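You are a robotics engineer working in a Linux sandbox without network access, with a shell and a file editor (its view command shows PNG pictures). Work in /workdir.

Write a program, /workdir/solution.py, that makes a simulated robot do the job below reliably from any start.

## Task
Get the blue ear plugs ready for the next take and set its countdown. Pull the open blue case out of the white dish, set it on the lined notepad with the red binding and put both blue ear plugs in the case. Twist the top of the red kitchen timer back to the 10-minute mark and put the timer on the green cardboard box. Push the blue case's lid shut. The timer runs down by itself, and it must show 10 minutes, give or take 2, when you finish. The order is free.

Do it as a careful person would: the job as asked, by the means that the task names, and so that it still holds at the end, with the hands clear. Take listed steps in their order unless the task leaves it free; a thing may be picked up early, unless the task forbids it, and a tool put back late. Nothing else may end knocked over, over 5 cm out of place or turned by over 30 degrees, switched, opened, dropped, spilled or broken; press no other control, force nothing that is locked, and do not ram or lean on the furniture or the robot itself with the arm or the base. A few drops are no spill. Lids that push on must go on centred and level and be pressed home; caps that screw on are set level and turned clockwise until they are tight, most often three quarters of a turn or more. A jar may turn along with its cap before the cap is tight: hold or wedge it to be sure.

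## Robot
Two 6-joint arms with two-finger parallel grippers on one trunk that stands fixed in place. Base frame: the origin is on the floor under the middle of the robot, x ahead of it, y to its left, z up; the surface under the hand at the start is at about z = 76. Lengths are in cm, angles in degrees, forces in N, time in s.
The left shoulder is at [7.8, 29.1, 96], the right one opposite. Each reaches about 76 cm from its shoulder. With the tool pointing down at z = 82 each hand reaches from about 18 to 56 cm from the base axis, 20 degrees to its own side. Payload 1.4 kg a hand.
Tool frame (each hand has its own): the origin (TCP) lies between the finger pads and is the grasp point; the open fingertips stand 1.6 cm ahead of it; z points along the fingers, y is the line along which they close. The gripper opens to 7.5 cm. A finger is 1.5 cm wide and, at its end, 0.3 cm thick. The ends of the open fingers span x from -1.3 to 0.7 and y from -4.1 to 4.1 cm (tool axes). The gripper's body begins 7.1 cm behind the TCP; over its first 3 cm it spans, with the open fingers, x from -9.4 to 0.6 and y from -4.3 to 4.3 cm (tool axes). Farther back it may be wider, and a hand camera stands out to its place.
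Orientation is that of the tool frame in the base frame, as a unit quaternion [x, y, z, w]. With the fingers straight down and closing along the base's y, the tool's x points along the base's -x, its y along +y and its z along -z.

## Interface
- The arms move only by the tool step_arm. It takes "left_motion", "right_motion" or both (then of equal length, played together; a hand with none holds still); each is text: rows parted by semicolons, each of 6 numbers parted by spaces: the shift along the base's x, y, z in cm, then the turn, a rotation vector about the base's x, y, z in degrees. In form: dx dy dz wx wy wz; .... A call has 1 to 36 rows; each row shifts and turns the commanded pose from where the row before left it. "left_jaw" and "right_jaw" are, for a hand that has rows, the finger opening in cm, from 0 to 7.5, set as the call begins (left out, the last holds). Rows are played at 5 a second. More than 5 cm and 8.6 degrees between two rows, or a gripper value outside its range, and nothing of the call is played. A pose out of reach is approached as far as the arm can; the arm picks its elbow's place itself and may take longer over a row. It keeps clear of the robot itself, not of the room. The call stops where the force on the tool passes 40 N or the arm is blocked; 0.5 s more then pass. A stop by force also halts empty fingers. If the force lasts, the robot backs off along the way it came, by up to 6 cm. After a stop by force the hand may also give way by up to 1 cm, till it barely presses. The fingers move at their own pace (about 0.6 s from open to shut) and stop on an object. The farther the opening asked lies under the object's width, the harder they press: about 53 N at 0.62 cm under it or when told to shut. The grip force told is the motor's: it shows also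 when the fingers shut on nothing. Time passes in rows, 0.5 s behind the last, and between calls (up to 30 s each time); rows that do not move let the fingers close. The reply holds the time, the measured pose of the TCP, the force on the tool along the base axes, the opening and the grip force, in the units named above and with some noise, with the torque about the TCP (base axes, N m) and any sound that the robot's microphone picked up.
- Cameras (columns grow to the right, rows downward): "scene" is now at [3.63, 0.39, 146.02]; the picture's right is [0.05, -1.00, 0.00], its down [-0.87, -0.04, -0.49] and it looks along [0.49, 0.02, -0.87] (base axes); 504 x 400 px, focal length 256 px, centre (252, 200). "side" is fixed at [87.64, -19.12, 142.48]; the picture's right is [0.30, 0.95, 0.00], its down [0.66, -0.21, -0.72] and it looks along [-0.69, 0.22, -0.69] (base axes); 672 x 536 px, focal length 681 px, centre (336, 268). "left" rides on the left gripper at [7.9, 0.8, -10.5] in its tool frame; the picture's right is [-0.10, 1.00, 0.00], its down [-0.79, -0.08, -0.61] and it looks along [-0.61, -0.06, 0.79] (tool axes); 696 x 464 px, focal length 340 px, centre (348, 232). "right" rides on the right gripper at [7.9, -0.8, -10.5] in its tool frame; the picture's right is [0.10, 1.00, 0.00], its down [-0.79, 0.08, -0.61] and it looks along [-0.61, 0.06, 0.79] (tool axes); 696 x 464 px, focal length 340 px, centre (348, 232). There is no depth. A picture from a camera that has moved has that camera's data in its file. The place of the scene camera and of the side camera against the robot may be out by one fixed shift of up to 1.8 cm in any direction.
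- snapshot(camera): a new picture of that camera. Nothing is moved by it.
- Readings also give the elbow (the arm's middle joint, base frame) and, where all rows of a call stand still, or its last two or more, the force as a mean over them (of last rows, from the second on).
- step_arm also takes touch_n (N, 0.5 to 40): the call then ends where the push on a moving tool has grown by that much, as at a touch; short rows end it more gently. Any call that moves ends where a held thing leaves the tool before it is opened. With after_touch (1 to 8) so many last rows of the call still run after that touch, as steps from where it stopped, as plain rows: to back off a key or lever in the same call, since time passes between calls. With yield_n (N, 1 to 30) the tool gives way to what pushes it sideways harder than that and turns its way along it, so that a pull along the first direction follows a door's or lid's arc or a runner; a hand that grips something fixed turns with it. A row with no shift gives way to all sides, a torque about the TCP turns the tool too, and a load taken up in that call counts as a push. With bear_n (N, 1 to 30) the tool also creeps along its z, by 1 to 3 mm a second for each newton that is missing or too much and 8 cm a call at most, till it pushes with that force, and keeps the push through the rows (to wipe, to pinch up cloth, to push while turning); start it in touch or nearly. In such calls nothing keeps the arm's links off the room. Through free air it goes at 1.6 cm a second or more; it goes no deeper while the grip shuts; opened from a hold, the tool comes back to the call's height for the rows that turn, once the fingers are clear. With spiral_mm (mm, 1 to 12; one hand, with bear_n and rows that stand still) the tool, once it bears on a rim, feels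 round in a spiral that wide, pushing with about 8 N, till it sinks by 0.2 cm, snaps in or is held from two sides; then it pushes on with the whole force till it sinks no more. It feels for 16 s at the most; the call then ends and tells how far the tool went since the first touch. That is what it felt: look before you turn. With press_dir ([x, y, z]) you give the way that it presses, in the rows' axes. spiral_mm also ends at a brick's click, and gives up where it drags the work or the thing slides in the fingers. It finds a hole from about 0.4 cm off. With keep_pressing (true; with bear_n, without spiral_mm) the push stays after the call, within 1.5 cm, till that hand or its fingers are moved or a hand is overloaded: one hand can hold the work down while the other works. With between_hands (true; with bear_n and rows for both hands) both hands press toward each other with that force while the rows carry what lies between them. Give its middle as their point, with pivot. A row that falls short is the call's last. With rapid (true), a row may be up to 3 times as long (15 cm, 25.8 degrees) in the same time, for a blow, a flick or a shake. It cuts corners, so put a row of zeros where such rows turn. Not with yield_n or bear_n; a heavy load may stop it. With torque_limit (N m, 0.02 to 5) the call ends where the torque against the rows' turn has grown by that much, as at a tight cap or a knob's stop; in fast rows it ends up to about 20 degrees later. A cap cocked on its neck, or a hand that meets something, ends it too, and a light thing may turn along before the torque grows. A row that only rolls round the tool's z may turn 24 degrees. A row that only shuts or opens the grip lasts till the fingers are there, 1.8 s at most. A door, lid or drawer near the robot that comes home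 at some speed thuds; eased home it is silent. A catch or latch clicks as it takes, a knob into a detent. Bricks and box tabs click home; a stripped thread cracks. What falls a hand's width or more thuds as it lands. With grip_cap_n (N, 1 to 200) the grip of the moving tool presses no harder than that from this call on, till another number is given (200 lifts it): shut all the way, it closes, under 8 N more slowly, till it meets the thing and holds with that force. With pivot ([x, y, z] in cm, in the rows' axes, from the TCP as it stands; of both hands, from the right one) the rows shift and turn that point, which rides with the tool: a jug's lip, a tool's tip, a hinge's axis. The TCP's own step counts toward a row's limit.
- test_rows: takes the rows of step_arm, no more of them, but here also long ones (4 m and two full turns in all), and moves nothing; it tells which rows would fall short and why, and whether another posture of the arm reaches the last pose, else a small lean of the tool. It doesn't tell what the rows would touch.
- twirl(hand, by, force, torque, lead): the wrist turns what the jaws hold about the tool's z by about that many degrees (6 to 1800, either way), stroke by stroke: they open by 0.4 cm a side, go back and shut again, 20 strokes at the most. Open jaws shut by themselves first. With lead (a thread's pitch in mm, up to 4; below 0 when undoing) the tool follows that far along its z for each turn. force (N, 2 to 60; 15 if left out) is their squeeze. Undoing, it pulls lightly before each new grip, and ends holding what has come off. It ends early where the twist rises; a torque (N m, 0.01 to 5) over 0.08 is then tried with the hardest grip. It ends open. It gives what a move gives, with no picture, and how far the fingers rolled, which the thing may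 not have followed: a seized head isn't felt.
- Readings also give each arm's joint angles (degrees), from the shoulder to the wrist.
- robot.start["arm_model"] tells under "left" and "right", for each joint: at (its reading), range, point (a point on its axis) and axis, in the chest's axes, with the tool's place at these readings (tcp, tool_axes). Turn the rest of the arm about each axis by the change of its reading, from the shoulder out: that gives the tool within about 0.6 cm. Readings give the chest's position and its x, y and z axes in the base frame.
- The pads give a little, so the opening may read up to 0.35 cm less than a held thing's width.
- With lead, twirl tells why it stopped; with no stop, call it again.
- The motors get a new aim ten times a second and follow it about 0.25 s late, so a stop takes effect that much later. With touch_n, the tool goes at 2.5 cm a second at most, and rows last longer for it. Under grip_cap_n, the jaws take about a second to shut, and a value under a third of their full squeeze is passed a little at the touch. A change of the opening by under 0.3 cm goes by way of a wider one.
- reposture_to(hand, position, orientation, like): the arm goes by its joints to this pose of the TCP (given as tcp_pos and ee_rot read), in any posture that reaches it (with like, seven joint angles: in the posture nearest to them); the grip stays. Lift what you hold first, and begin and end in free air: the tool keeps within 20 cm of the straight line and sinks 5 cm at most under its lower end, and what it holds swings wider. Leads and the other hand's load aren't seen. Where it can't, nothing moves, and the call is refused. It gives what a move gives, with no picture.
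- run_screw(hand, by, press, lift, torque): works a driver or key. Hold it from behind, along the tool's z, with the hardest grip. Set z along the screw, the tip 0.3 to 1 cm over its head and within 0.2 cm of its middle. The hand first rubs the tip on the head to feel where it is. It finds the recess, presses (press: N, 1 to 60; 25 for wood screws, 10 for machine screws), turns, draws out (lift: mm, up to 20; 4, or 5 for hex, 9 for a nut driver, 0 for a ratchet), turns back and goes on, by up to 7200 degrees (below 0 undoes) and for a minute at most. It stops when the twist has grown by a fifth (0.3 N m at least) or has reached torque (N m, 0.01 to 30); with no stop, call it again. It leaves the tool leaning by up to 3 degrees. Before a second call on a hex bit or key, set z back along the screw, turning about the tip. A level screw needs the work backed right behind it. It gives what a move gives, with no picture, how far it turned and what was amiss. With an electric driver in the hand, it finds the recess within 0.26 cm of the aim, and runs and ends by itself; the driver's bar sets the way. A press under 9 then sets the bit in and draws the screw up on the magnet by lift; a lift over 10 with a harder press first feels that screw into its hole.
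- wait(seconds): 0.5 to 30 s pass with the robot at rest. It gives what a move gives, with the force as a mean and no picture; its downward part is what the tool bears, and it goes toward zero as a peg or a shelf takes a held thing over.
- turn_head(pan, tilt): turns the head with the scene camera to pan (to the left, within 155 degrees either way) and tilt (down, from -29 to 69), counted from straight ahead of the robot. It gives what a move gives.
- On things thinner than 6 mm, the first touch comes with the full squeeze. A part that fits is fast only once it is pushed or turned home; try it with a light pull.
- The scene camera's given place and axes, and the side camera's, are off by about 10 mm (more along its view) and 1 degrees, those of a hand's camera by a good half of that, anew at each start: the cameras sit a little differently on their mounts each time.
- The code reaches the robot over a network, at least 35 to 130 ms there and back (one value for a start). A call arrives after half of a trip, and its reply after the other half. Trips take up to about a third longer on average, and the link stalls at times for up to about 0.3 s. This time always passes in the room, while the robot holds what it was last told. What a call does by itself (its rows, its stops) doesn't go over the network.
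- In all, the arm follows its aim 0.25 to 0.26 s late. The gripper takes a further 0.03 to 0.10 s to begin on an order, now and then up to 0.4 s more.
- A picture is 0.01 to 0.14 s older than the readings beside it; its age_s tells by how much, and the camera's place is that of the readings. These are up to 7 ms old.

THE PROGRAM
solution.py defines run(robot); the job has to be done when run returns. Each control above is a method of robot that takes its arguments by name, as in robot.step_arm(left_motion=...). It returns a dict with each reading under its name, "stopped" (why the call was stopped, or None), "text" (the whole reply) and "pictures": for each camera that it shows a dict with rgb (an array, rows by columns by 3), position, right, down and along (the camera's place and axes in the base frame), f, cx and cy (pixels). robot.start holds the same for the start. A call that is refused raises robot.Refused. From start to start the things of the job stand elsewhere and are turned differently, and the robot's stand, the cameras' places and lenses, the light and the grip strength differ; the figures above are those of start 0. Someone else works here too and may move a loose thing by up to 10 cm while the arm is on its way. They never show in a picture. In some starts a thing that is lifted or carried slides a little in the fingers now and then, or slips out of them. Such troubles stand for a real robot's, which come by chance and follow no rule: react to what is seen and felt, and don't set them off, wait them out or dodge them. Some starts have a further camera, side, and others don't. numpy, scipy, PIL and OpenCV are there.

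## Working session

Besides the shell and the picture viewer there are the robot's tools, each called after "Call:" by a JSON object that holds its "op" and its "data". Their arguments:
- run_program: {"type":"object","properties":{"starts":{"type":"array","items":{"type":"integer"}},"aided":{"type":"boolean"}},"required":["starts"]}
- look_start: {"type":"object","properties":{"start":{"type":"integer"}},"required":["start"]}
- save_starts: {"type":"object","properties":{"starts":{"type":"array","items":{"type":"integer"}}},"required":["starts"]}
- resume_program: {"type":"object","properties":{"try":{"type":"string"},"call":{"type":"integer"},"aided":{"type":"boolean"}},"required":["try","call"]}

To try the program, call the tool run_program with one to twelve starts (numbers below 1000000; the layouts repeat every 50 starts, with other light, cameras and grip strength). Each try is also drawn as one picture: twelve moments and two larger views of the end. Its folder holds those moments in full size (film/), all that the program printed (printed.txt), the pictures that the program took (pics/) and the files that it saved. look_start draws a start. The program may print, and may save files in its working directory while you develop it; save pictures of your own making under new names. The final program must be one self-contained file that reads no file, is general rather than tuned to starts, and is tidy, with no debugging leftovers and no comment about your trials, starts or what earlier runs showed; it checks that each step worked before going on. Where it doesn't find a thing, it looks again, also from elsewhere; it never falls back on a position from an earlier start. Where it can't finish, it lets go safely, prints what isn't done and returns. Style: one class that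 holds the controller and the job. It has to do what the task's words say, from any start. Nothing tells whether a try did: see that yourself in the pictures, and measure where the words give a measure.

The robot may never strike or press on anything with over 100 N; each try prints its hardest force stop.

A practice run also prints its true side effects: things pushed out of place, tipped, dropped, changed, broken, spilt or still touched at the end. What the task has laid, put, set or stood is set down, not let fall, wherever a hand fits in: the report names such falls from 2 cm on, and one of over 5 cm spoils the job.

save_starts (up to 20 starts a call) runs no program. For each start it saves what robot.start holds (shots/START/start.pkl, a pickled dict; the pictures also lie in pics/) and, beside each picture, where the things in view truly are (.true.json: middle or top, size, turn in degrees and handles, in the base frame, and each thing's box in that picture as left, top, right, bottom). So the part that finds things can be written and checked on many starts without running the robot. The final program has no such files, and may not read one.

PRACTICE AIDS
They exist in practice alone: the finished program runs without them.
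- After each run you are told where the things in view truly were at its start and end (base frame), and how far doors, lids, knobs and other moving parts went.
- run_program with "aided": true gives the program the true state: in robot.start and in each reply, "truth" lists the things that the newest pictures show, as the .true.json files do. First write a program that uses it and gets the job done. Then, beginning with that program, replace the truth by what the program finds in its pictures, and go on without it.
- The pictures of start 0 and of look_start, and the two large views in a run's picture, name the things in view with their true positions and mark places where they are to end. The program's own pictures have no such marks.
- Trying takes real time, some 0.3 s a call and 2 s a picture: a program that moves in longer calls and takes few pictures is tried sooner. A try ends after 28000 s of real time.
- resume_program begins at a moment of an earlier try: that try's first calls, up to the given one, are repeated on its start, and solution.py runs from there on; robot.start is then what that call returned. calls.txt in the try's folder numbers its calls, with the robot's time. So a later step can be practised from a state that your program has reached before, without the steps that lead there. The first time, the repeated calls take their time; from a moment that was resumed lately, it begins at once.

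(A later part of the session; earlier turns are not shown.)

Call:
{"op": "run_program", "data": {"starts": [1017,1047,1001,1005,1009,1014,1020,1028,1032,1039,1041,1044], "aided": false}}

```text
start 1017: the program ran to its end; ended at 228 s after 183 calls; force stops 0; side effects: none; picture: runs/042_start1017/film.png
truly, at the start (base frame, cm): ear plug case middle [55.0, 4.0, 77.6], turned -90.0 degrees; test log pad middle [32.3, -2.4, 76.3], turned 178.0 degrees; two-flange ear plug middle [26.5, 15.8, 76.6], turned 125.0 degrees; two-flange ear plug middle [20.9, 2.6, 76.6], turned 167.0 degrees; dial middle [41.0, -20.0, 80.8], turned to 104.2 degrees (shut 0.0, open 355.0); kitchen timer middle [41.0, -20.0, 77.7], turned -90.0 degrees; large ear plug box middle [51.9, -15.7, 77.3], turned 92.0 degrees; ear plug case lid middle [51.7, 4.0, 80.1], turned to 120.0 degrees (shut 0.0, open 170.0); drying dish middle [55.0, 4.0, 77.2], turned -90.0 degrees; table tripod middle [55.1, -47.7, 94.2], turned -90.0 degrees; pocket camera middle [55.0, -50.1, 109.4], turned -112.0 degrees
truly, at the end (base frame, cm): ear plug case middle [34.4, -4.3, 77.5], turned -49.0 degrees; test log pad middle [32.3, -2.4, 76.3], turned 178.0 degrees; two-flange ear plug middle [34.2, -3.9, 77.4], turned -142.0 degrees; two-flange ear plug middle [34.9, -4.8, 77.4], turned -146.0 degrees; dial middle [51.9, -15.8, 83.4], turned to 60.0 degrees (shut 0.0, open 355.0); kitchen timer middle [51.9, -15.8, 80.3], turned -83.0 degrees; large ear plug box middle [51.9, -15.7, 77.3], turned 92.0 degrees; ear plug case lid middle [34.4, -4.2, 78.7], turned to -0.0 degrees (shut 0.0, open 170.0); mobile phone middle [50.3, -55.4, 108.4], turned -112.0 degrees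; table tripod middle [55.1, -47.7, 94.2], turned -90.0 degrees; pocket camera middle [55.0, -50.1, 109.4], turned -112.0 degrees; camera head middle [55.3, -49.5, 114.6], turned to -0.0 degrees (shut -45.0, open 45.0); camera swivel arm middle [55.6, -48.5, 114.3], turned to -0.0 degrees (shut -90.0, open 90.0); demonstration ear block middle [51.5, 58.4, 78.1], turned -90.0 degrees; camera cable middle [66.4, -43.1, 89.2]
truly, parts that move: dial turns from 0 (shut) to 355 (open) degrees: 104.2 at the start, 60 to 104.2 on the way, 60 at the end; ear plug case lid turns from 0 (shut) to 170 (open) degrees: 120 at the start, -0 to 120.3 on the way, -0 at the end; right mouse button slides from 0 (shut) to 1 (open) mm: -0 at the start, -0 to -0 on the way, -0 at the end; mouse wheel turns from 0 (shut) to 360 (open) degrees: -0 at the start, -0 to -0 on the way, -0 at the end; camera head turns from -45 (shut) to 45 (open) degrees: -0 at the start, -0 to -0 on the way, -0 at the end; camera swivel arm turns from -90 (shut) to 90 (open) degrees: -0 at the start, -0 to -0 on the way, -0 at the end; ear plug case lid turns from 0 (shut) to 170 (open) degrees: 120 at the start, 120 to 120 on the way, 120 at the end; ear plug case lid turns from 0 (shut) to 170 (open) degrees: 26 at the start, 26 to 26 on the way, 26 at the end
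Setback: the timer is no longer where it was
Done; the timer shows 10.0 minutes.

start 1047: the program ran to its end; ended at 205 s after 163 calls; force stops 0; side effects: none; picture: runs/042_start1047/film.png
truly, at the start (base frame, cm): ear plug case middle [50.0, 9.0, 77.6], turned -90.0 degrees; test log pad middle [32.8, 5.8, 76.3], turned 176.0 degrees; two-flange ear plug middle [26.1, 18.4, 76.6], turned -28.0 degrees; two-flange ear plug middle [18.3, 10.2, 76.6], turned 33.0 degrees; dial middle [36.0, -15.0, 80.8], turned to 104.2 degrees (shut 0.0, open 355.0); kitchen timer middle [36.0, -15.0, 77.7], turned -90.0 degrees; large ear plug box middle [54.4, -13.3, 77.3], turned -20.0 degrees; ear plug case lid middle [46.7, 9.0, 80.1], turned to 120.0 degrees (shut 0.0, open 170.0); drying dish middle [50.0, 9.0, 77.2], turned -90.0 degrees; table tripod middle [50.1, -42.7, 94.2], turned -90.0 degrees; pocket camera middle [50.0, -45.1, 109.4], turned -112.0 degrees; right mouse button middle [64.8, -25.4, 78.5], slid to -0.0 (shut 0.0, open 0.1); camera cable middle [61.4, -38.1, 89.2]; camera swivel arm middle [50.6, -43.5, 114.3], turned to -0.0 degrees (shut -90.0, open 90.0); mouse wheel middle [65.5, -26.6, 78.4], turned to -0.0 degrees (shut 0.0, open 360.0); camera head middle [50.3, -44.5, 114.6], turned to -0.0 degrees (shut -45.0, open 45.0)
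truly, at the end (base frame, cm): ear plug case middle [34.5, 3.5, 77.5], turned -133.0 degrees; test log pad middle [32.8, 5.8, 76.3], turned 176.0 degrees; two-flange ear plug middle [34.9, 3.9, 77.4], turned -46.0 degrees; two-flange ear plug middle [34.0, 3.1, 77.4], turned -46.0 degrees; dial middle [54.1, -13.3, 83.4], turned to 59.9 degrees (shut 0.0, open 355.0); kitchen timer middle [54.1, -13.3, 80.3], turned -80.0 degrees; large ear plug box middle [54.4, -13.3, 77.3], turned -20.0 degrees; ear plug case lid middle [34.6, 3.4, 78.7], turned to -0.0 degrees (shut 0.0, open 170.0); mobile phone middle [45.3, -50.4, 108.4], turned -112.0 degrees; table tripod middle [50.1, -42.7, 94.2], turned -90.0 degrees; pocket camera middle [50.0, -45.1, 109.4], turned -112.0 degrees; camera head middle [50.3, -44.5, 114.6], turned to -0.0 degrees (shut -45.0, open 45.0); camera swivel arm middle [50.6, -43.5, 114.3], turned to -0.0 degrees (shut -90.0, open 90.0); demonstration ear block middle [46.5, 63.4, 78.1], turned -90.0 degrees; camera cable middle [61.4, -38.1, 89.2]; laptop lid middle [70.4, -49.8, 96.6], turned to 113.5 degrees (shut 0.0, open 135.0)
truly, parts that move: dial turns from 0 (shut) to 355 (open) degrees: 104.2 at the start, 59.9 to 104.2 on the way, 59.9 at the end; ear plug case lid turns from 0 (shut) to 170 (open) degrees: 120 at the start, -0 to 120.2 on the way, -0 at the end; right mouse button slides from 0 (shut) to 1 (open) mm: -0 at the start, -0 to -0 on the way, -0 at the end; camera swivel arm turns from -90 (shut) to 90 (open) degrees: -0 at the start, -0 to -0 on the way, -0 at the end; mouse wheel turns from 0 (shut) to 360 (open) degrees: -0 at the start, -0 to -0 on the way, -0 at the end; camera head turns from -45 (shut) to 45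 (open) degrees: -0 at the start, -0 to -0 on the way, -0 at the end; laptop lid turns from 0 (shut) to 135 (open) degrees: 113.5 at the start, 113.5 to 113.5 on the way, 113.5 at the end; ear plug case lid turns from 0 (shut) to 170 (open) degrees: 120 at the start, 120 to 120 on the way, 120 at the end
Done; the timer shows 10.1 minutes.

start 1001: the program ran to its end; ended at 200 s after 157 calls; force stops 0; side effects: none; picture: runs/042_start1001/film.png
truly, at the start (base frame, cm): ear plug case middle [55.0, 9.0, 77.6], turned -90.0 degrees; test log pad middle [38.7, 2.8, 76.3], turned 9.0 degrees; two-flange ear plug middle [33.9, 13.7, 76.6], turned -7.0 degrees; two-flange ear plug middle [26.4, 4.1, 76.6], turned 50.0 degrees; dial middle [41.0, -15.0, 80.8], turned to 104.2 degrees (shut 0.0, open 355.0); kitchen timer middle [41.0, -15.0, 77.7], turned -90.0 degrees; large ear plug box middle [58.6, -7.1, 77.3], turned 148.0 degrees; ear plug case lid middle [51.7, 9.0, 80.1], turned to 120.0 degrees (shut 0.0, open 170.0); drying dish middle [55.0, 9.0, 77.2], turned -90.0 degrees; table tripod middle [55.1, -42.8, 94.2], turned -90.0 degrees; pocket camera middle [55.0, -45.1, 109.4], turned -112.0 degrees; camera swivel arm middle [55.6, -43.5, 114.3], turned to -0.0 degrees (shut -90.0, open 90.0); camera head middle [55.3, -44.6, 114.6], turned to -0.0 degrees (shut -45.0, open 45.0); mobile phone middle [50.3, -50.5, 108.4], turned -112.0 degrees
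truly, at the end (base frame, cm): ear plug case middle [41.9, -0.9, 77.5], turned -133.0 degrees; test log pad middle [38.7, 2.8, 76.3], turned 9.0 degrees; two-flange ear plug middle [42.1, -0.6, 77.4], turned -26.0 degrees; two-flange ear plug middle [41.6, -1.6, 77.4], turned -20.0 degrees; dial middle [58.6, -7.3, 83.4], turned to 59.0 degrees (shut 0.0, open 355.0); kitchen timer middle [58.6, -7.3, 80.3], turned -80.0 degrees; large ear plug box middle [58.6, -7.1, 77.3], turned 148.0 degrees; ear plug case lid middle [42.0, -1.0, 78.7], turned to -0.0 degrees (shut 0.0, open 170.0); mobile phone middle [50.3, -50.5, 108.4], turned -112.0 degrees; table tripod middle [55.1, -42.8, 94.2], turned -90.0 degrees; pocket camera middle [55.0, -45.1, 109.4], turned -112.0 degrees; camera head middle [55.3, -44.6, 114.6], turned to -0.0 degrees (shut -45.0, open 45.0); camera swivel arm middle [55.6, -43.5, 114.3], turned to -0.0 degrees (shut -90.0, open 90.0); demonstration ear block middle [51.5, 63.4, 78.1], turned -90.0 degrees; camera cable middle [66.4, -38.1, 89.2]
truly, parts that move: dial turns from 0 (shut) to 355 (open) degrees: 104.2 at the start, 59 to 104.2 on the way, 59 at the end; ear plug case lid turns from 0 (shut) to 170 (open) degrees: 120 at the start, -0 to 120.3 on the way, -0 at the end; camera swivel arm turns from -90 (shut) to 90 (open) degrees: -0 at the start, -0 to -0 on the way, -0 at the end; camera head turns from -45 (shut) to 45 (open) degrees: -0 at the start, -0 to -0 on the way, -0 at the end; right mouse button slides from 0 (shut) to 1 (open) mm: -0 at the start, -0 to -0 on the way, -0 at the end; ear plug case lid turns from 0 (shut) to 170 (open) degrees: 120 at the start, 120 to 120 on the way, 120 at the end; ear plug case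 lid turns from 0 (shut) to 170 (open) degrees: 26 at the start, 26 to 26 on the way, 26 at the end; ear plug case lid turns from 0 (shut) to 170 (open) degrees: 120 at the start, 120 to 120 on the way, 120 at the end
Done; the timer shows 9.9 minutes.

start 1005: the program ran to its end; ended at 195 s after 161 calls; force stops 0; side effects: none; picture: runs/042_start1005/film.png
truly, at the start (base frame, cm): ear plug case middle [55.0, 9.0, 77.6], turned -90.0 degrees; test log pad middle [39.8, 12.7, 76.3], turned 92.0 degrees; two-flange ear plug middle [23.8, 15.9, 76.6], turned 104.0 degrees; two-flange ear plug middle [39.1, -7.6, 76.6], turned 105.0 degrees; dial middle [41.0, -15.0, 80.8], turned to 104.2 degrees (shut 0.0, open 355.0); kitchen timer middle [41.0, -15.0, 77.7], turned -90.0 degrees; large ear plug box middle [55.1, -25.0, 77.3], turned -32.0 degrees; ear plug case lid middle [51.7, 9.0, 80.1], turned to 120.0 degrees (shut 0.0, open 170.0); drying dish middle [55.0, 9.0, 77.2], turned -90.0 degrees; table tripod middle [55.1, -42.8, 94.2], turned -90.0 degrees; pocket camera middle [55.0, -45.1, 109.4], turned -112.0 degrees; camera swivel arm middle [55.6, -43.5, 114.3], turned to -0.0 degrees (shut -90.0, open 90.0); mobile phone middle [50.3, -50.5, 108.4], turned -112.0 degrees; camera head middle [55.3, -44.6, 114.6], turned to -0.0 degrees (shut -45.0, open 45.0); small camera plug middle [57.7, -46.2, 105.9], turned -112.0 degrees; camera cable middle [66.4, -38.1, 89.2]
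truly, at the end (base frame, cm): ear plug case middle [39.6, 12.3, 77.5], turned -118.0 degrees; test log pad middle [39.8, 12.7, 76.3], turned 92.0 degrees; two-flange ear plug middle [39.3, 11.8, 77.4], turned 131.0 degrees; two-flange ear plug middle [39.6, 12.8, 77.4], turned -28.0 degrees; dial middle [54.7, -25.4, 83.4], turned to 60.1 degrees (shut 0.0, open 355.0); kitchen timer middle [54.7, -25.4, 80.3], turned -90.0 degrees; large ear plug box middle [55.1, -25.0, 77.3], turned -32.0 degrees; ear plug case lid middle [39.7, 12.3, 78.7], turned to -0.0 degrees (shut 0.0, open 170.0); mobile phone middle [50.3, -50.5, 108.4], turned -112.0 degrees; table tripod middle [55.1, -42.8, 94.2], turned -90.0 degrees; pocket camera middle [55.0, -45.1, 109.4], turned -112.0 degrees; small camera plug middle [57.7, -46.2, 105.9], turned -112.0 degrees; camera head middle [55.3, -44.6, 114.6], turned to -0.0 degrees (shut -45.0, open 45.0); camera swivel arm middle [55.6, -43.5, 114.3], turned to -0.0 degrees (shut -90.0, open 90.0); demonstration ear block middle [51.5, 63.4, 78.1], turned -90.0 degrees; camera cable middle [66.4, -38.1, 89.2]
truly, parts that move: dial turns from 0 (shut) to 355 (open) degrees: 104.2 at the start, 60.1 to 104.2 on the way, 60.1 at the end; ear plug case lid turns from 0 (shut) to 170 (open) degrees: 120 at the start, -0 to 120.2 on the way, -0 at the end; camera swivel arm turns from -90 (shut) to 90 (open) degrees: -0 at the start, -0 to -0 on the way, -0 at the end; camera head turns from -45 (shut) to 45 (open) degrees: -0 at the start, -0 to -0 on the way, -0 at the end; ear plug case lid turns from 0 (shut) to 170 (open) degrees: 120 at the start, 120 to 120 on the way, 120 at the end; ear plug case lid turns from 0 (shut) to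 170 (open) degrees: 26 at the start, 26 to 26 on the way, 26 at the end; ear plug case lid turns from 0 (shut) to 170 (open) degrees: 120 at the start, 120 to 120 on the way, 120 at the end; ear plug case lid turns from 0 (shut) to 170 (open) degrees: 120 at the start, 120 to 120 on the way, 120 at the end
Done; the timer shows 10.1 minutes.

start 1009: the program ran to its end; ended at 194 s after 155 calls; force stops 0; side effects: none; picture: runs/042_start1009/film.png
truly, at the start (base frame, cm): ear plug case middle [60.0, 4.0, 77.6], turned -90.0 degrees; test log pad middle [42.6, -5.7, 76.3], turned 4.0 degrees; two-flange ear plug middle [37.7, 5.9, 76.6], turned -114.0 degrees; two-flange ear plug middle [33.5, -9.7, 76.6], turned -180.0 degrees; dial middle [46.0, -20.0, 80.8], turned to 104.1 degrees (shut 0.0, open 355.0); kitchen timer middle [46.0, -20.0, 77.7], turned -90.0 degrees; large ear plug box middle [60.6, -14.3, 77.3], turned -94.0 degrees; ear plug case lid middle [56.7, 4.0, 80.1], turned to 120.0 degrees (shut 0.0, open 170.0); demonstration ear block middle [56.5, 58.4, 78.1], turned -90.0 degrees; drying dish middle [60.0, 4.0, 77.2], turned -90.0 degrees
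truly, at the end (base frame, cm): ear plug case middle [45.4, -8.9, 77.5], turned -135.0 degrees; test log pad middle [42.6, -5.7, 76.3], turned 4.0 degrees; two-flange ear plug middle [45.8, -8.7, 77.4], turned 138.0 degrees; two-flange ear plug middle [44.9, -9.4, 77.4], turned 127.0 degrees; dial middle [60.5, -14.5, 83.4], turned to 59.1 degrees (shut 0.0, open 355.0); kitchen timer middle [60.5, -14.5, 80.3], turned -80.0 degrees; large ear plug box middle [60.7, -14.3, 77.3], turned -94.0 degrees; ear plug case lid middle [45.5, -9.0, 78.7], turned to -0.0 degrees (shut 0.0, open 170.0); mobile phone middle [55.3, -55.5, 108.4], turned -112.0 degrees; table tripod middle [60.1, -47.8, 94.2], turned -90.0 degrees; pocket camera middle [60.0, -50.1, 109.4], turned -112.0 degrees; camera head middle [60.3, -49.6, 114.6], turned to -0.0 degrees (shut -45.0, open 45.0); camera swivel arm middle [60.6, -48.5, 114.3], turned to -0.0 degrees (shut -90.0, open 90.0); demonstration ear block middle [56.5, 58.4, 78.1], turned -90.0 degrees
truly, parts that move: dial turns from 0 (shut) to 355 (open) degrees: 104.1 at the start, 59.1 to 104.1 on the way, 59.1 at the end; ear plug case lid turns from 0 (shut) to 170 (open) degrees: 120 at the start, -0 to 120.1 on the way, -0 at the end; camera head turns from -45 (shut) to 45 (open) degrees: -0 at the start, -0 to -0 on the way, -0 at the end; camera swivel arm turns from -90 (shut) to 90 (open) degrees: -0 at the start, -0 to -0 on the way, -0 at the end; ear plug case lid turns from 0 (shut) to 170 (open) degrees: 120 at the start, 120 to 120 on the way, 120 at the end; ear plug case lid turns from 0 (shut) to 170 (open) degrees: 26 at the start, 26 to 26 on the way, 26 at the end; right mouse button slides from 0 (shut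) to 1 (open) mm: -0 at the start, -0 to -0 on the way, -0 at the end; ear plug case lid turns from 0 (shut) to 170 (open) degrees: 120 at the start, 120 to 120 on the way, 120 at the end
Done; the timer shows 9.9 minutes.

start 1014: the program ran to its end; ended at 185 s after 156 calls; force stops 0; side effects: none; picture: runs/042_start1014/film.png
truly, at the start (base frame, cm): ear plug case middle [55.0, 9.0, 77.6], turned -90.0 degrees; test log pad middle [39.9, 3.2, 76.3], turned -157.0 degrees; two-flange ear plug middle [26.7, 20.0, 76.6], turned 118.0 degrees; two-flange ear plug middle [22.6, -0.6, 76.6], turned 117.0 degrees; dial middle [41.0, -15.0, 80.8], turned to 104.2 degrees (shut 0.0, open 355.0); kitchen timer middle [41.0, -15.0, 77.7], turned -90.0 degrees; large ear plug box middle [60.4, -21.9, 77.3], turned 35.0 degrees; ear plug case lid middle [51.7, 9.0, 80.1], turned to 120.0 degrees (shut 0.0, open 170.0); drying dish middle [55.0, 9.0, 77.2], turned -90.0 degrees; table tripod middle [55.1, -42.8, 94.2], turned -90.0 degrees; pocket camera middle [55.0, -45.1, 109.4], turned -112.0 degrees; camera swivel arm middle [55.6, -43.5, 114.3], turned to -0.0 degrees (shut -90.0, open 90.0); camera head middle [55.3, -44.6, 114.6], turned to -0.0 degrees (shut -45.0, open 45.0); camera cable middle [66.4, -38.1, 89.2]; right mouse button middle [69.8, -25.4, 78.5], slid to -0.0 (shut 0.0, open 0.1); mobile phone middle [50.3, -50.5, 108.4], turned -112.0 degrees
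truly, at the end (base frame, cm): ear plug case middle [40.1, 3.3, 77.5], turned -124.0 degrees; test log pad middle [39.9, 3.2, 76.3], turned -157.0 degrees; two-flange ear plug middle [40.0, 3.6, 77.4], turned 133.0 degrees; two-flange ear plug middle [39.5, 2.6, 77.4], turned 146.0 degrees; dial middle [60.0, -22.1, 83.4], turned to 59.7 degrees (shut 0.0, open 355.0); kitchen timer middle [60.0, -22.1, 80.3], turned -90.0 degrees; large ear plug box middle [60.4, -21.9, 77.3], turned 35.0 degrees; ear plug case lid middle [40.1, 3.2, 78.7], turned to -0.0 degrees (shut 0.0, open 170.0); mobile phone middle [50.3, -50.5, 108.4], turned -112.0 degrees; table tripod middle [55.1, -42.8, 94.2], turned -90.0 degrees; pocket camera middle [55.0, -45.1, 109.4], turned -112.0 degrees; camera head middle [55.3, -44.6, 114.6], turned to -0.0 degrees (shut -45.0, open 45.0); camera swivel arm middle [55.6, -43.5, 114.3], turned to -0.0 degrees (shut -90.0, open 90.0); demonstration ear block middle [51.5, 63.4, 78.1], turned -90.0 degrees; camera cable middle [66.4, -38.1, 89.2]
truly, parts that move: dial turns from 0 (shut) to 355 (open) degrees: 104.2 at the start, 59.7 to 104.2 on the way, 59.7 at the end; ear plug case lid turns from 0 (shut) to 170 (open) degrees: 120 at the start, -0 to 120.1 on the way, -0 at the end; camera swivel arm turns from -90 (shut) to 90 (open) degrees: -0 at the start, -0 to -0 on the way, -0 at the end; camera head turns from -45 (shut) to 45 (open) degrees: -0 at the start, -0 to -0 on the way, -0 at the end; right mouse button slides from 0 (shut) to 1 (open) mm: -0 at the start, -0 to -0 on the way, -0 at the end; ear plug case lid turns from 0 (shut) to 170 (open) degrees: 120 at the start, 120 to 120 on the way, 120 at the end; ear plug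 case lid turns from 0 (shut) to 170 (open) degrees: 26 at the start, 26 to 26 on the way, 26 at the end; ear plug case lid turns from 0 (shut) to 170 (open) degrees: 120 at the start, 120 to 120 on the way, 120 at the end
Done; the timer shows 10.0 minutes.

start 1020: the program ran to its end; ended at 196 s after 163 calls; force stops 0; side effects: none; picture: runs/042_start1020/film.png
truly, at the start (base frame, cm): ear plug case middle [55.0, 9.0, 77.6], turned -90.0 degrees; test log pad middle [39.3, 3.0, 76.3], turned 148.0 degrees; two-flange ear plug middle [40.7, 20.6, 76.6], turned 164.0 degrees; two-flange ear plug middle [21.1, 7.2, 76.6], turned -141.0 degrees; dial middle [41.0, -15.0, 80.8], turned to 104.2 degrees (shut 0.0, open 355.0); kitchen timer middle [41.0, -15.0, 77.7], turned -90.0 degrees; large ear plug box middle [61.5, -23.0, 77.3], turned -178.0 degrees; ear plug case lid middle [51.7, 9.0, 80.1], turned to 120.0 degrees (shut 0.0, open 170.0); drying dish middle [55.0, 9.0, 77.2], turned -90.0 degrees
truly, at the end (base frame, cm): ear plug case middle [39.1, 2.9, 77.5], turned -124.0 degrees; test log pad middle [39.3, 3.0, 76.3], turned 148.0 degrees; two-flange ear plug middle [39.3, 3.1, 77.4], turned 148.0 degrees; two-flange ear plug middle [38.6, 2.3, 77.4], turned 143.0 degrees; dial middle [61.2, -22.9, 83.4], turned to 59.5 degrees (shut 0.0, open 355.0); kitchen timer middle [61.2, -22.9, 80.3], turned -86.0 degrees; large ear plug box middle [61.5, -23.0, 77.3], turned -178.0 degrees; ear plug case lid middle [39.2, 2.9, 78.7], turned to -0.0 degrees (shut 0.0, open 170.0); mobile phone middle [50.3, -50.5, 108.4], turned -112.0 degrees; table tripod middle [55.1, -42.8, 94.2], turned -90.0 degrees; pocket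 camera middle [55.0, -45.1, 109.4], turned -112.0 degrees; camera head middle [55.3, -44.6, 114.6], turned to -0.0 degrees (shut -45.0, open 45.0); camera swivel arm middle [55.6, -43.5, 114.3], turned to -0.0 degrees (shut -90.0, open 90.0); demonstration ear block middle [51.5, 63.4, 78.1], turned -90.0 degrees; camera cable middle [66.4, -38.1, 89.2]
truly, parts that move: dial turns from 0 (shut) to 355 (open) degrees: 104.2 at the start, 59.5 to 104.2 on the way, 59.5 at the end; ear plug case lid turns from 0 (shut) to 170 (open) degrees: 120 at the start, -0 to 120.3 on the way, -0 at the end; camera swivel arm turns from -90 (shut) to 90 (open) degrees: -0 at the start, -0 to -0 on the way, -0 at the end; camera head turns from -45 (shut) to 45 (open) degrees: -0 at the start, -0 to -0 on the way, -0 at the end; right mouse button slides from 0 (shut) to 1 (open) mm: -0 at the start, -0 to -0 on the way, -0 at the end; ear plug case lid turns from 0 (shut) to 170 (open) degrees: 120 at the start, 120 to 120 on the way, 120 at the end; ear plug case lid turns from 0 (shut) to 170 (open) degrees: 26 at the start, 26 to 26 on the way, 26 at the end; ear plug case lid turns from 0 (shut) to 170 (open) degrees: 120 at the start, 120 to 120 on the way, 120 at the end
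Setback: the timer is no longer where it was
Done; the timer shows 10.0 minutes.

start 1028: the program ran to its end; ended at 218 s after 172 calls; force stops 0; side effects: none; picture: runs/042_start1028/film.png
truly, at the start (base frame, cm): ear plug case middle [60.0, 9.0, 77.6], turned -90.0 degrees; test log pad middle [42.7, 14.7, 76.3], turned -174.0 degrees; two-flange ear plug middle [32.9, 14.9, 76.6], turned -22.0 degrees; two-flange ear plug middle [43.6, -5.3, 76.6], turned 36.0 degrees; dial middle [46.0, -15.0, 80.8], turned to 104.1 degrees (shut 0.0, open 355.0); kitchen timer middle [46.0, -15.0, 77.7], turned -90.0 degrees; large ear plug box middle [63.2, -13.4, 77.3], turned 103.0 degrees; ear plug case lid middle [56.7, 9.0, 80.1], turned to 120.0 degrees (shut 0.0, open 170.0); drying dish middle [60.0, 9.0, 77.2], turned -90.0 degrees; demonstration ear block middle [56.5, 63.4, 78.1], turned -90.0 degrees; table tripod middle [60.1, -42.8, 94.2], turned -90.0 degrees
truly, at the end (base frame, cm): ear plug case middle [44.9, 14.8, 77.5], turned -112.0 degrees; test log pad middle [42.7, 14.7, 76.3], turned -174.0 degrees; two-flange ear plug middle [44.7, 14.1, 77.4], turned -10.0 degrees; two-flange ear plug middle [45.0, 15.2, 77.4], turned -20.0 degrees; dial middle [63.1, -13.5, 83.4], turned to 52.8 degrees (shut 0.0, open 355.0); kitchen timer middle [63.1, -13.5, 80.3], turned -79.0 degrees; large ear plug box middle [63.3, -13.4, 77.3], turned 103.0 degrees; ear plug case lid middle [44.9, 14.8, 78.7], turned to -0.0 degrees (shut 0.0, open 170.0); mobile phone middle [55.3, -50.5, 108.4], turned -112.0 degrees; table tripod middle [60.1, -42.8, 94.2], turned -90.0 degrees; pocket camera middle [60.0, -45.1, 109.4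], turned -112.0 degrees; camera head middle [60.3, -44.6, 114.6], turned to -0.0 degrees (shut -45.0, open 45.0); camera swivel arm middle [60.6, -43.5, 114.3], turned to -0.0 degrees (shut -90.0, open 90.0); small camera plug middle [62.7, -46.2, 105.9], turned -112.0 degrees; demonstration ear block middle [56.5, 63.4, 78.1], turned -90.0 degrees
truly, parts that move: dial turns from 0 (shut) to 355 (open) degrees: 104.1 at the start, 52.8 to 104.1 on the way, 52.8 at the end; ear plug case lid turns from 0 (shut) to 170 (open) degrees: 120 at the start, -0 to 120.1 on the way, -0 at the end; camera swivel arm turns from -90 (shut) to 90 (open) degrees: -0 at the start, -0 to -0 on the way, -0 at the end; camera head turns from -45 (shut) to 45 (open) degrees: -0 at the start, -0 to -0 on the way, -0 at the end; right mouse button slides from 0 (shut) to 1 (open) mm: -0 at the start, -0 to -0 on the way, -0 at the end; ear plug case lid turns from 0 (shut) to 170 (open) degrees: 120 at the start, 120 to 120 on the way, 120 at the end; ear plug case lid turns from 0 (shut) to 170 (open) degrees: 26 at the start, 26 to 26 on the way, 26 at the end; ear plug case lid turns from 0 (shut) to 170 (open) degrees: 120 at the start, 120 to 120 on the way, 120 at the end
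Done; the timer shows 8.9 minutes.

start 1032: the program ran to its end; ended at 203 s after 157 calls; force stops 0; side effects: none; picture: runs/042_start1032/film.png
truly, at the start (base frame, cm): ear plug case middle [50.0, 9.0, 77.6], turned -90.0 degrees; test log pad middle [31.6, 5.0, 76.3], turned -65.0 degrees; two-flange ear plug middle [20.5, 3.6, 76.6], turned 106.0 degrees; two-flange ear plug middle [25.1, -13.2, 76.6], turned -82.0 degrees; dial middle [36.0, -15.0, 80.8], turned to 104.0 degrees (shut 0.0, open 355.0); kitchen timer middle [36.0, -15.0, 77.7], turned -90.0 degrees; large ear plug box middle [51.2, -4.3, 77.3], turned 126.0 degrees; ear plug case lid middle [46.7, 9.0, 80.1], turned to 120.0 degrees (shut 0.0, open 170.0); demonstration ear block middle [46.5, 63.4, 78.1], turned -90.0 degrees; drying dish middle [50.0, 9.0, 77.2], turned -90.0 degrees; table tripod middle [50.1, -42.8, 94.2], turned -90.0 degrees
truly, at the end (base frame, cm): ear plug case middle [35.5, 4.4, 77.5], turned -130.0 degrees; test log pad middle [31.6, 5.0, 76.3], turned -65.0 degrees; two-flange ear plug middle [34.8, 3.8, 77.5], turned 131.0 degrees; two-flange ear plug middle [35.5, 4.6, 77.4], turned 140.0 degrees; dial middle [50.9, -4.7, 83.4], turned to 59.0 degrees (shut 0.0, open 355.0); kitchen timer middle [50.9, -4.7, 80.3], turned -70.0 degrees; large ear plug box middle [51.2, -4.3, 77.3], turned 126.0 degrees; ear plug case lid middle [35.5, 4.3, 78.7], turned to -0.0 degrees (shut 0.0, open 170.0); mobile phone middle [45.3, -50.5, 108.4], turned -112.0 degrees; table tripod middle [50.1, -42.8, 94.2], turned -90.0 degrees; pocket camera middle [50.0, -45.1, 109.4], turned -112.0 degrees; camera head middle [50.3, -44.6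, 114.6], turned to -0.0 degrees (shut -45.0, open 45.0); camera swivel arm middle [50.6, -43.5, 114.3], turned to -0.0 degrees (shut -90.0, open 90.0); demonstration ear block middle [46.5, 63.4, 78.1], turned -90.0 degrees; camera cable middle [61.4, -38.1, 89.2]; laptop lid middle [70.3, -49.8, 96.6], turned to 113.5 degrees (shut 0.0, open 135.0)
truly, parts that move: dial turns from 0 (shut) to 355 (open) degrees: 104 at the start, 59 to 104 on the way, 59 at the end; ear plug case lid turns from 0 (shut) to 170 (open) degrees: 120 at the start, -0 to 120.3 on the way, -0 at the end; camera swivel arm turns from -90 (shut) to 90 (open) degrees: -0 at the start, -0 to -0 on the way, -0 at the end; camera head turns from -45 (shut) to 45 (open) degrees: -0 at the start, -0 to -0 on the way, -0 at the end; right mouse button slides from 0 (shut) to 1 (open) mm: -0 at the start, -0 to -0 on the way, -0 at the end; laptop lid turns from 0 (shut) to 135 (open) degrees: 113.5 at the start, 113.5 to 113.5 on the way, 113.5 at the end; ear plug case lid turns from 0 (shut) to 170 (open) degrees: 120 at the start, 120 to 120 on the way, 120 at the end; ear plug case lid turns from 0 (shut) to 170 (open) degrees: 26 at the start, 26 to 26 on the way, 26 at the end
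Done; the timer shows 9.9 minutes.

start 1039: the program ran to its end; ended at 187 s after 160 calls; force stops 0; side effects: none; picture: runs/042_start1039/film.png
truly, at the start (base frame, cm): ear plug case middle [55.0, 9.0, 77.6], turned -90.0 degrees; test log pad middle [38.3, 3.7, 76.3], turned -171.0 degrees; two-flange ear plug middle [25.6, 4.1, 76.6], turned -131.0 degrees; two-flange ear plug middle [20.1, 5.9, 76.6], turned -16.0 degrees; dial middle [41.0, -15.0, 80.8], turned to 104.3 degrees (shut 0.0, open 355.0); kitchen timer middle [41.0, -15.0, 77.7], turned -90.0 degrees; large ear plug box middle [57.1, -11.5, 77.3], turned 141.0 degrees; ear plug case lid middle [51.7, 9.0, 80.1], turned to 120.0 degrees (shut 0.0, open 170.0); drying dish middle [55.0, 9.0, 77.2], turned -90.0 degrees; table tripod middle [55.1, -42.7, 94.2], turned -90.0 degrees; pocket camera middle [55.0, -45.1, 109.4], turned -112.0 degrees; camera cable middle [66.4, -38.1, 89.2]; right mouse button middle [69.8, -25.4, 78.5], slid to -0.0 (shut 0.0, open 0.1)
truly, at the end (base frame, cm): ear plug case middle [40.5, 3.5, 77.5], turned -129.0 degrees; test log pad middle [38.3, 3.7, 76.3], turned -171.0 degrees; two-flange ear plug middle [40.7, 3.9, 77.4], turned 142.0 degrees; two-flange ear plug middle [40.2, 2.9, 77.4], turned -40.0 degrees; dial middle [57.0, -11.6, 83.4], turned to 59.7 degrees (shut 0.0, open 355.0); kitchen timer middle [57.0, -11.6, 80.3], turned -80.0 degrees; large ear plug box middle [57.1, -11.5, 77.3], turned 141.0 degrees; ear plug case lid middle [40.5, 3.5, 78.7], turned to -0.0 degrees (shut 0.0, open 170.0); mobile phone middle [50.3, -50.4, 108.4], turned -112.0 degrees; table tripod middle [55.1, -42.7, 94.2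], turned -90.0 degrees; pocket camera middle [55.0, -45.1, 109.4], turned -112.0 degrees; camera head middle [55.3, -44.5, 114.6], turned to -0.0 degrees (shut -45.0, open 45.0); camera swivel arm middle [55.6, -43.5, 114.3], turned to -0.0 degrees (shut -90.0, open 90.0); demonstration ear block middle [51.5, 63.4, 78.1], turned -90.0 degrees; camera cable middle [66.4, -38.1, 89.2]
truly, parts that move: dial turns from 0 (shut) to 355 (open) degrees: 104.3 at the start, 59.7 to 104.3 on the way, 59.7 at the end; ear plug case lid turns from 0 (shut) to 170 (open) degrees: 120 at the start, -0 to 120.3 on the way, -0 at the end; right mouse button slides from 0 (shut) to 1 (open) mm: -0 at the start, -0 to -0 on the way, -0 at the end; mouse wheel turns from 0 (shut) to 360 (open) degrees: -0 at the start, -0 to -0 on the way, -0 at the end; camera head turns from -45 (shut) to 45 (open) degrees: -0 at the start, -0 to -0 on the way, -0 at the end; camera swivel arm turns from -90 (shut) to 90 (open) degrees: -0 at the start, -0 to -0 on the way, -0 at the end; ear plug case lid turns from 0 (shut) to 170 (open) degrees: 120 at the start, 120 to 120 on the way, 120 at the end; ear plug case lid turns from 0 (shut) to 170 (open) degrees: 26 at the start, 26 to 26 on the way, 26 at the end
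Done; the timer shows 10.1 minutes.

start 1041: the program ran to its end; ended at 575 s after 318 calls; force stops 0; side effects: none; picture: runs/042_start1041/film.png
truly, at the start (base frame, cm): ear plug case middle [60.0, 14.0, 77.6], turned -90.0 degrees; test log pad middle [44.4, 14.8, 76.3], turned -6.0 degrees; two-flange ear plug middle [27.1, 10.1, 76.6], turned -33.0 degrees; two-flange ear plug middle [32.1, -6.8, 76.6], turned -177.0 degrees; dial middle [46.0, -10.0, 80.8], turned to 104.2 degrees (shut 0.0, open 355.0); kitchen timer middle [46.0, -10.0, 77.7], turned -90.0 degrees; large ear plug box middle [58.0, -23.0, 77.3], turned -169.0 degrees; ear plug case lid middle [56.7, 14.0, 80.1], turned to 120.0 degrees (shut 0.0, open 170.0); drying dish middle [60.0, 14.0, 77.2], turned -90.0 degrees
truly, at the end (base frame, cm): ear plug case middle [60.1, 14.7, 77.6], turned -89.0 degrees; test log pad middle [44.4, 14.8, 76.3], turned -6.0 degrees; two-flange ear plug middle [59.3, 14.7, 77.5], turned 89.0 degrees; two-flange ear plug middle [60.8, 14.8, 77.5], turned 101.0 degrees; dial middle [58.0, -23.2, 83.4], turned to 57.6 degrees (shut 0.0, open 355.0); kitchen timer middle [58.0, -23.2, 80.3], turned -90.0 degrees; large ear plug box middle [58.0, -23.0, 77.3], turned -169.0 degrees; ear plug case lid middle [60.2, 14.7, 78.8], turned to -0.0 degrees (shut 0.0, open 170.0); mobile phone middle [55.3, -45.5, 108.4], turned -112.0 degrees; table tripod middle [60.1, -37.8, 94.2], turned -90.0 degrees; pocket camera middle [60.0, -40.1, 109.4], turned -112.0 degrees; camera head middle [60.3, -39.6, 114.6], turned to -0.0 degrees (shut -45.0, open 45.0); camera swivel arm middle [60.6, -38.5, 114.3], turned to -0.0 degrees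 (shut -90.0, open 90.0); demonstration ear block middle [56.5, 68.4, 78.1], turned -90.0 degrees
truly, parts that move: dial turns from 0 (shut) to 355 (open) degrees: 104.2 at the start, 50.8 to 104.2 on the way, 57.6 at the end; ear plug case lid turns from 0 (shut) to 170 (open) degrees: 120 at the start, -0 to 120.1 on the way, -0 at the end; camera swivel arm turns from -90 (shut) to 90 (open) degrees: -0 at the start, -0 to -0 on the way, -0 at the end; camera head turns from -45 (shut) to 45 (open) degrees: -0 at the start, -0 to -0 on the way, -0 at the end; right mouse button slides from 0 (shut) to 1 (open) mm: -0 at the start, -0 to -0 on the way, -0 at the end; ear plug case lid turns from 0 (shut) to 170 (open) degrees: 120 at the start, 120 to 120 on the way, 120 at the end; ear plug case lid turns from 0 (shut) to 170 (open) degrees: 26 at the start, 26 to 26 on the way, 26 at the end; ear plug case lid turns from 0 (shut) to 170 (open) degrees: 120 at the start, 120 to 120 on the way, 120 at the end
Setback: the case is not to be seen where it was
Setback: the case is not to be seen where it was
Setback: the case is not to be seen where it was
Setback: the case is not to be seen where it was
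Setback: the case is not to be seen where it was
Setback: the case is not to be seen where it was
Setback: the case is not to be seen where it was
Setback: the case is not to be seen where it was
Setback: the case is not to be seen where it was
Setback: the left hand did not get there: something is in its way
Not done: the case is not on the notepad

start 1044: the program ran to its end; ended at 196 s after 158 calls; force stops 0; side effects: none; picture: runs/042_start1044/film.png
truly, at the start (base frame, cm): ear plug case middle [60.0, 4.0, 77.6], turned -90.0 degrees; test log pad middle [39.1, 7.5, 76.3], turned -84.0 degrees; two-flange ear plug middle [42.9, 16.8, 76.5], turned 89.0 degrees; two-flange ear plug middle [32.3, -3.1, 76.6], turned -75.0 degrees; dial middle [46.0, -20.0, 80.8], turned to 104.2 degrees (shut 0.0, open 355.0); kitchen timer middle [46.0, -20.0, 77.7], turned -90.0 degrees; large ear plug box middle [68.8, -17.1, 77.3], turned -12.0 degrees; ear plug case lid middle [56.7, 4.0, 80.1], turned to 120.0 degrees (shut 0.0, open 170.0); drying dish middle [60.0, 4.0, 77.2], turned -90.0 degrees
truly, at the end (base frame, cm): ear plug case middle [36.0, 8.9, 77.5], turned -126.0 degrees; test log pad middle [39.1, 7.5, 76.3], turned -84.0 degrees; two-flange ear plug middle [35.9, 9.3, 77.4], turned 129.0 degrees; two-flange ear plug middle [35.3, 8.3, 77.4], turned -48.0 degrees; dial middle [68.5, -17.3, 83.4], turned to 59.7 degrees (shut 0.0, open 355.0); kitchen timer middle [68.5, -17.3, 80.3], turned -89.0 degrees; large ear plug box middle [68.8, -17.1, 77.3], turned -12.0 degrees; ear plug case lid middle [36.0, 8.9, 78.7], turned to -0.0 degrees (shut 0.0, open 170.0); mobile phone middle [55.3, -55.4, 108.4],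 turned -112.0 degrees; table tripod middle [60.1, -47.7, 94.2], turned -90.0 degrees; pocket camera middle [60.0, -50.1, 109.4], turned -112.0 degrees; camera head middle [60.3, -49.5, 114.6], turned to -0.0 degrees (shut -45.0, open 45.0); camera swivel arm middle [60.6, -48.5, 114.3], turned to -0.0 degrees (shut -90.0, open 90.0); small camera plug middle [62.7, -51.2, 105.9], turned -112.0 degrees; demonstration ear block middle [56.5, 58.4, 78.1], turned -90.0 degrees
truly, parts that move: dial turns from 0 (shut) to 355 (open) degrees: 104.2 at the start, 59.7 to 104.2 on the way, 59.7 at the end; ear plug case lid turns from 0 (shut) to 170 (open) degrees: 120 at the start, -0 to 120.2 on the way, -0 at the end; camera head turns from -45 (shut) to 45 (open) degrees: -0 at the start, -0 to -0 on the way, -0 at the end; camera swivel arm turns from -90 (shut) to 90 (open) degrees: -0 at the start, -0 to -0 on the way, -0 at the end; ear plug case lid turns from 0 (shut) to 170 (open) degrees: 120 at the start, 120 to 120 on the way, 120 at the end; ear plug case lid turns from 0 (shut) to 170 (open) degrees: 26 at the start, 26 to 26 on the way, 26 at the end; right mouse button slides from 0 (shut) to 1 (open) mm: -0 at the start, -0 to -0 on the way, -0 at the end; ear plug case lid turns from 0 (shut) to 170 (open) degrees: 120 at the start, 120 to 120 on the way, 120 at the end
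Done; the timer shows 10.0 minutes.
```

```bash
cd /workdir; ls; ls runs | tail -15; ls runs/042_start1041 runs/042_start1041/pics | head -100; cat runs/042_start1041/printed.txt; wc -l src/*.py
```

```text
__pycache__
dev
pics
runs
shots
solution.py
src
src_016
src_020
src_024
src_025
src_031
src_032
src_037
src_039
src_041
src_old
start0
041_start782
041_start847
041_start947
042_start1001
042_start1005
042_start1009
042_start1014
042_start1017
042_start1020
042_start1028
042_start1032
042_start1039
042_start1041
042_start1044
042_start1047
runs/042_start1041:
calls.txt
film
film.png
pics
printed.txt
solution.py

runs/042_start1041/pics:
000_left.json
000_left.png
000_right.json
000_right.png
000_scene.json
000_scene.png
000_side.json
000_side.png
003_left.json
003_left.png
004_left.json
004_left.png
005_right.json
005_right.png
006_right.json
006_right.png
009_left.json
009_left.png
010_right.json
010_right.png
012_scene.json
012_scene.png
016_left.json
016_left.png
019_scene.json
019_scene.png
023_left.json
023_left.png
026_scene.json
026_scene.png
030_left.json
030_left.png
033_scene.json
033_scene.png
037_left.json
037_left.png
040_scene.json
040_scene.png
044_left.json
044_left.png
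047_scene.json
047_scene.png
048_scene.json
048_scene.png
051_scene.json
051_scene.png
052_left.json
052_left.png
054_left.json
054_left.png
057_scene.json
057_scene.png
061_left.json
061_left.png
064_scene.json
064_scene.png
068_left.json
068_left.png
071_scene.json
071_scene.png
072_scene.json
072_scene.png
075_scene.json
075_scene.png
076_left.json
076_left.png
078_left.json
078_left.png
081_scene.json
081_scene.png
084_left.json
084_left.png
087_left.json
087_left.png
090_left.json
090_left.png
092_left.json
092_left.png
102_left.json
102_left.png
105_left.json
105_left.png
112_left.json
112_left.png
118_right.json
118_right.png
124_left.json
124_left.png
126_left.json
126_left.png
136_left.json
Setback: the case is not to be seen where it was
Setback: the case is not to be seen where it was
Setback: the case is not to be seen where it was
Setback: the case is not to be seen where it was
Setback: the case is not to be seen where it was
Setback: the case is not to be seen where it was
Setback: the case is not to be seen where it was
Setback: the case is not to be seen where it was
Setback: the case is not to be seen where it was
Setback: the left hand did not get there: something is in its way
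Not done: the case is not on the notepad
  181 src/a_geo.py
  425 src/b_vis.py
  325 src/c_ctl.py
  747 src/d_job.py
   97 src/z_dev.py
 1775 total
```

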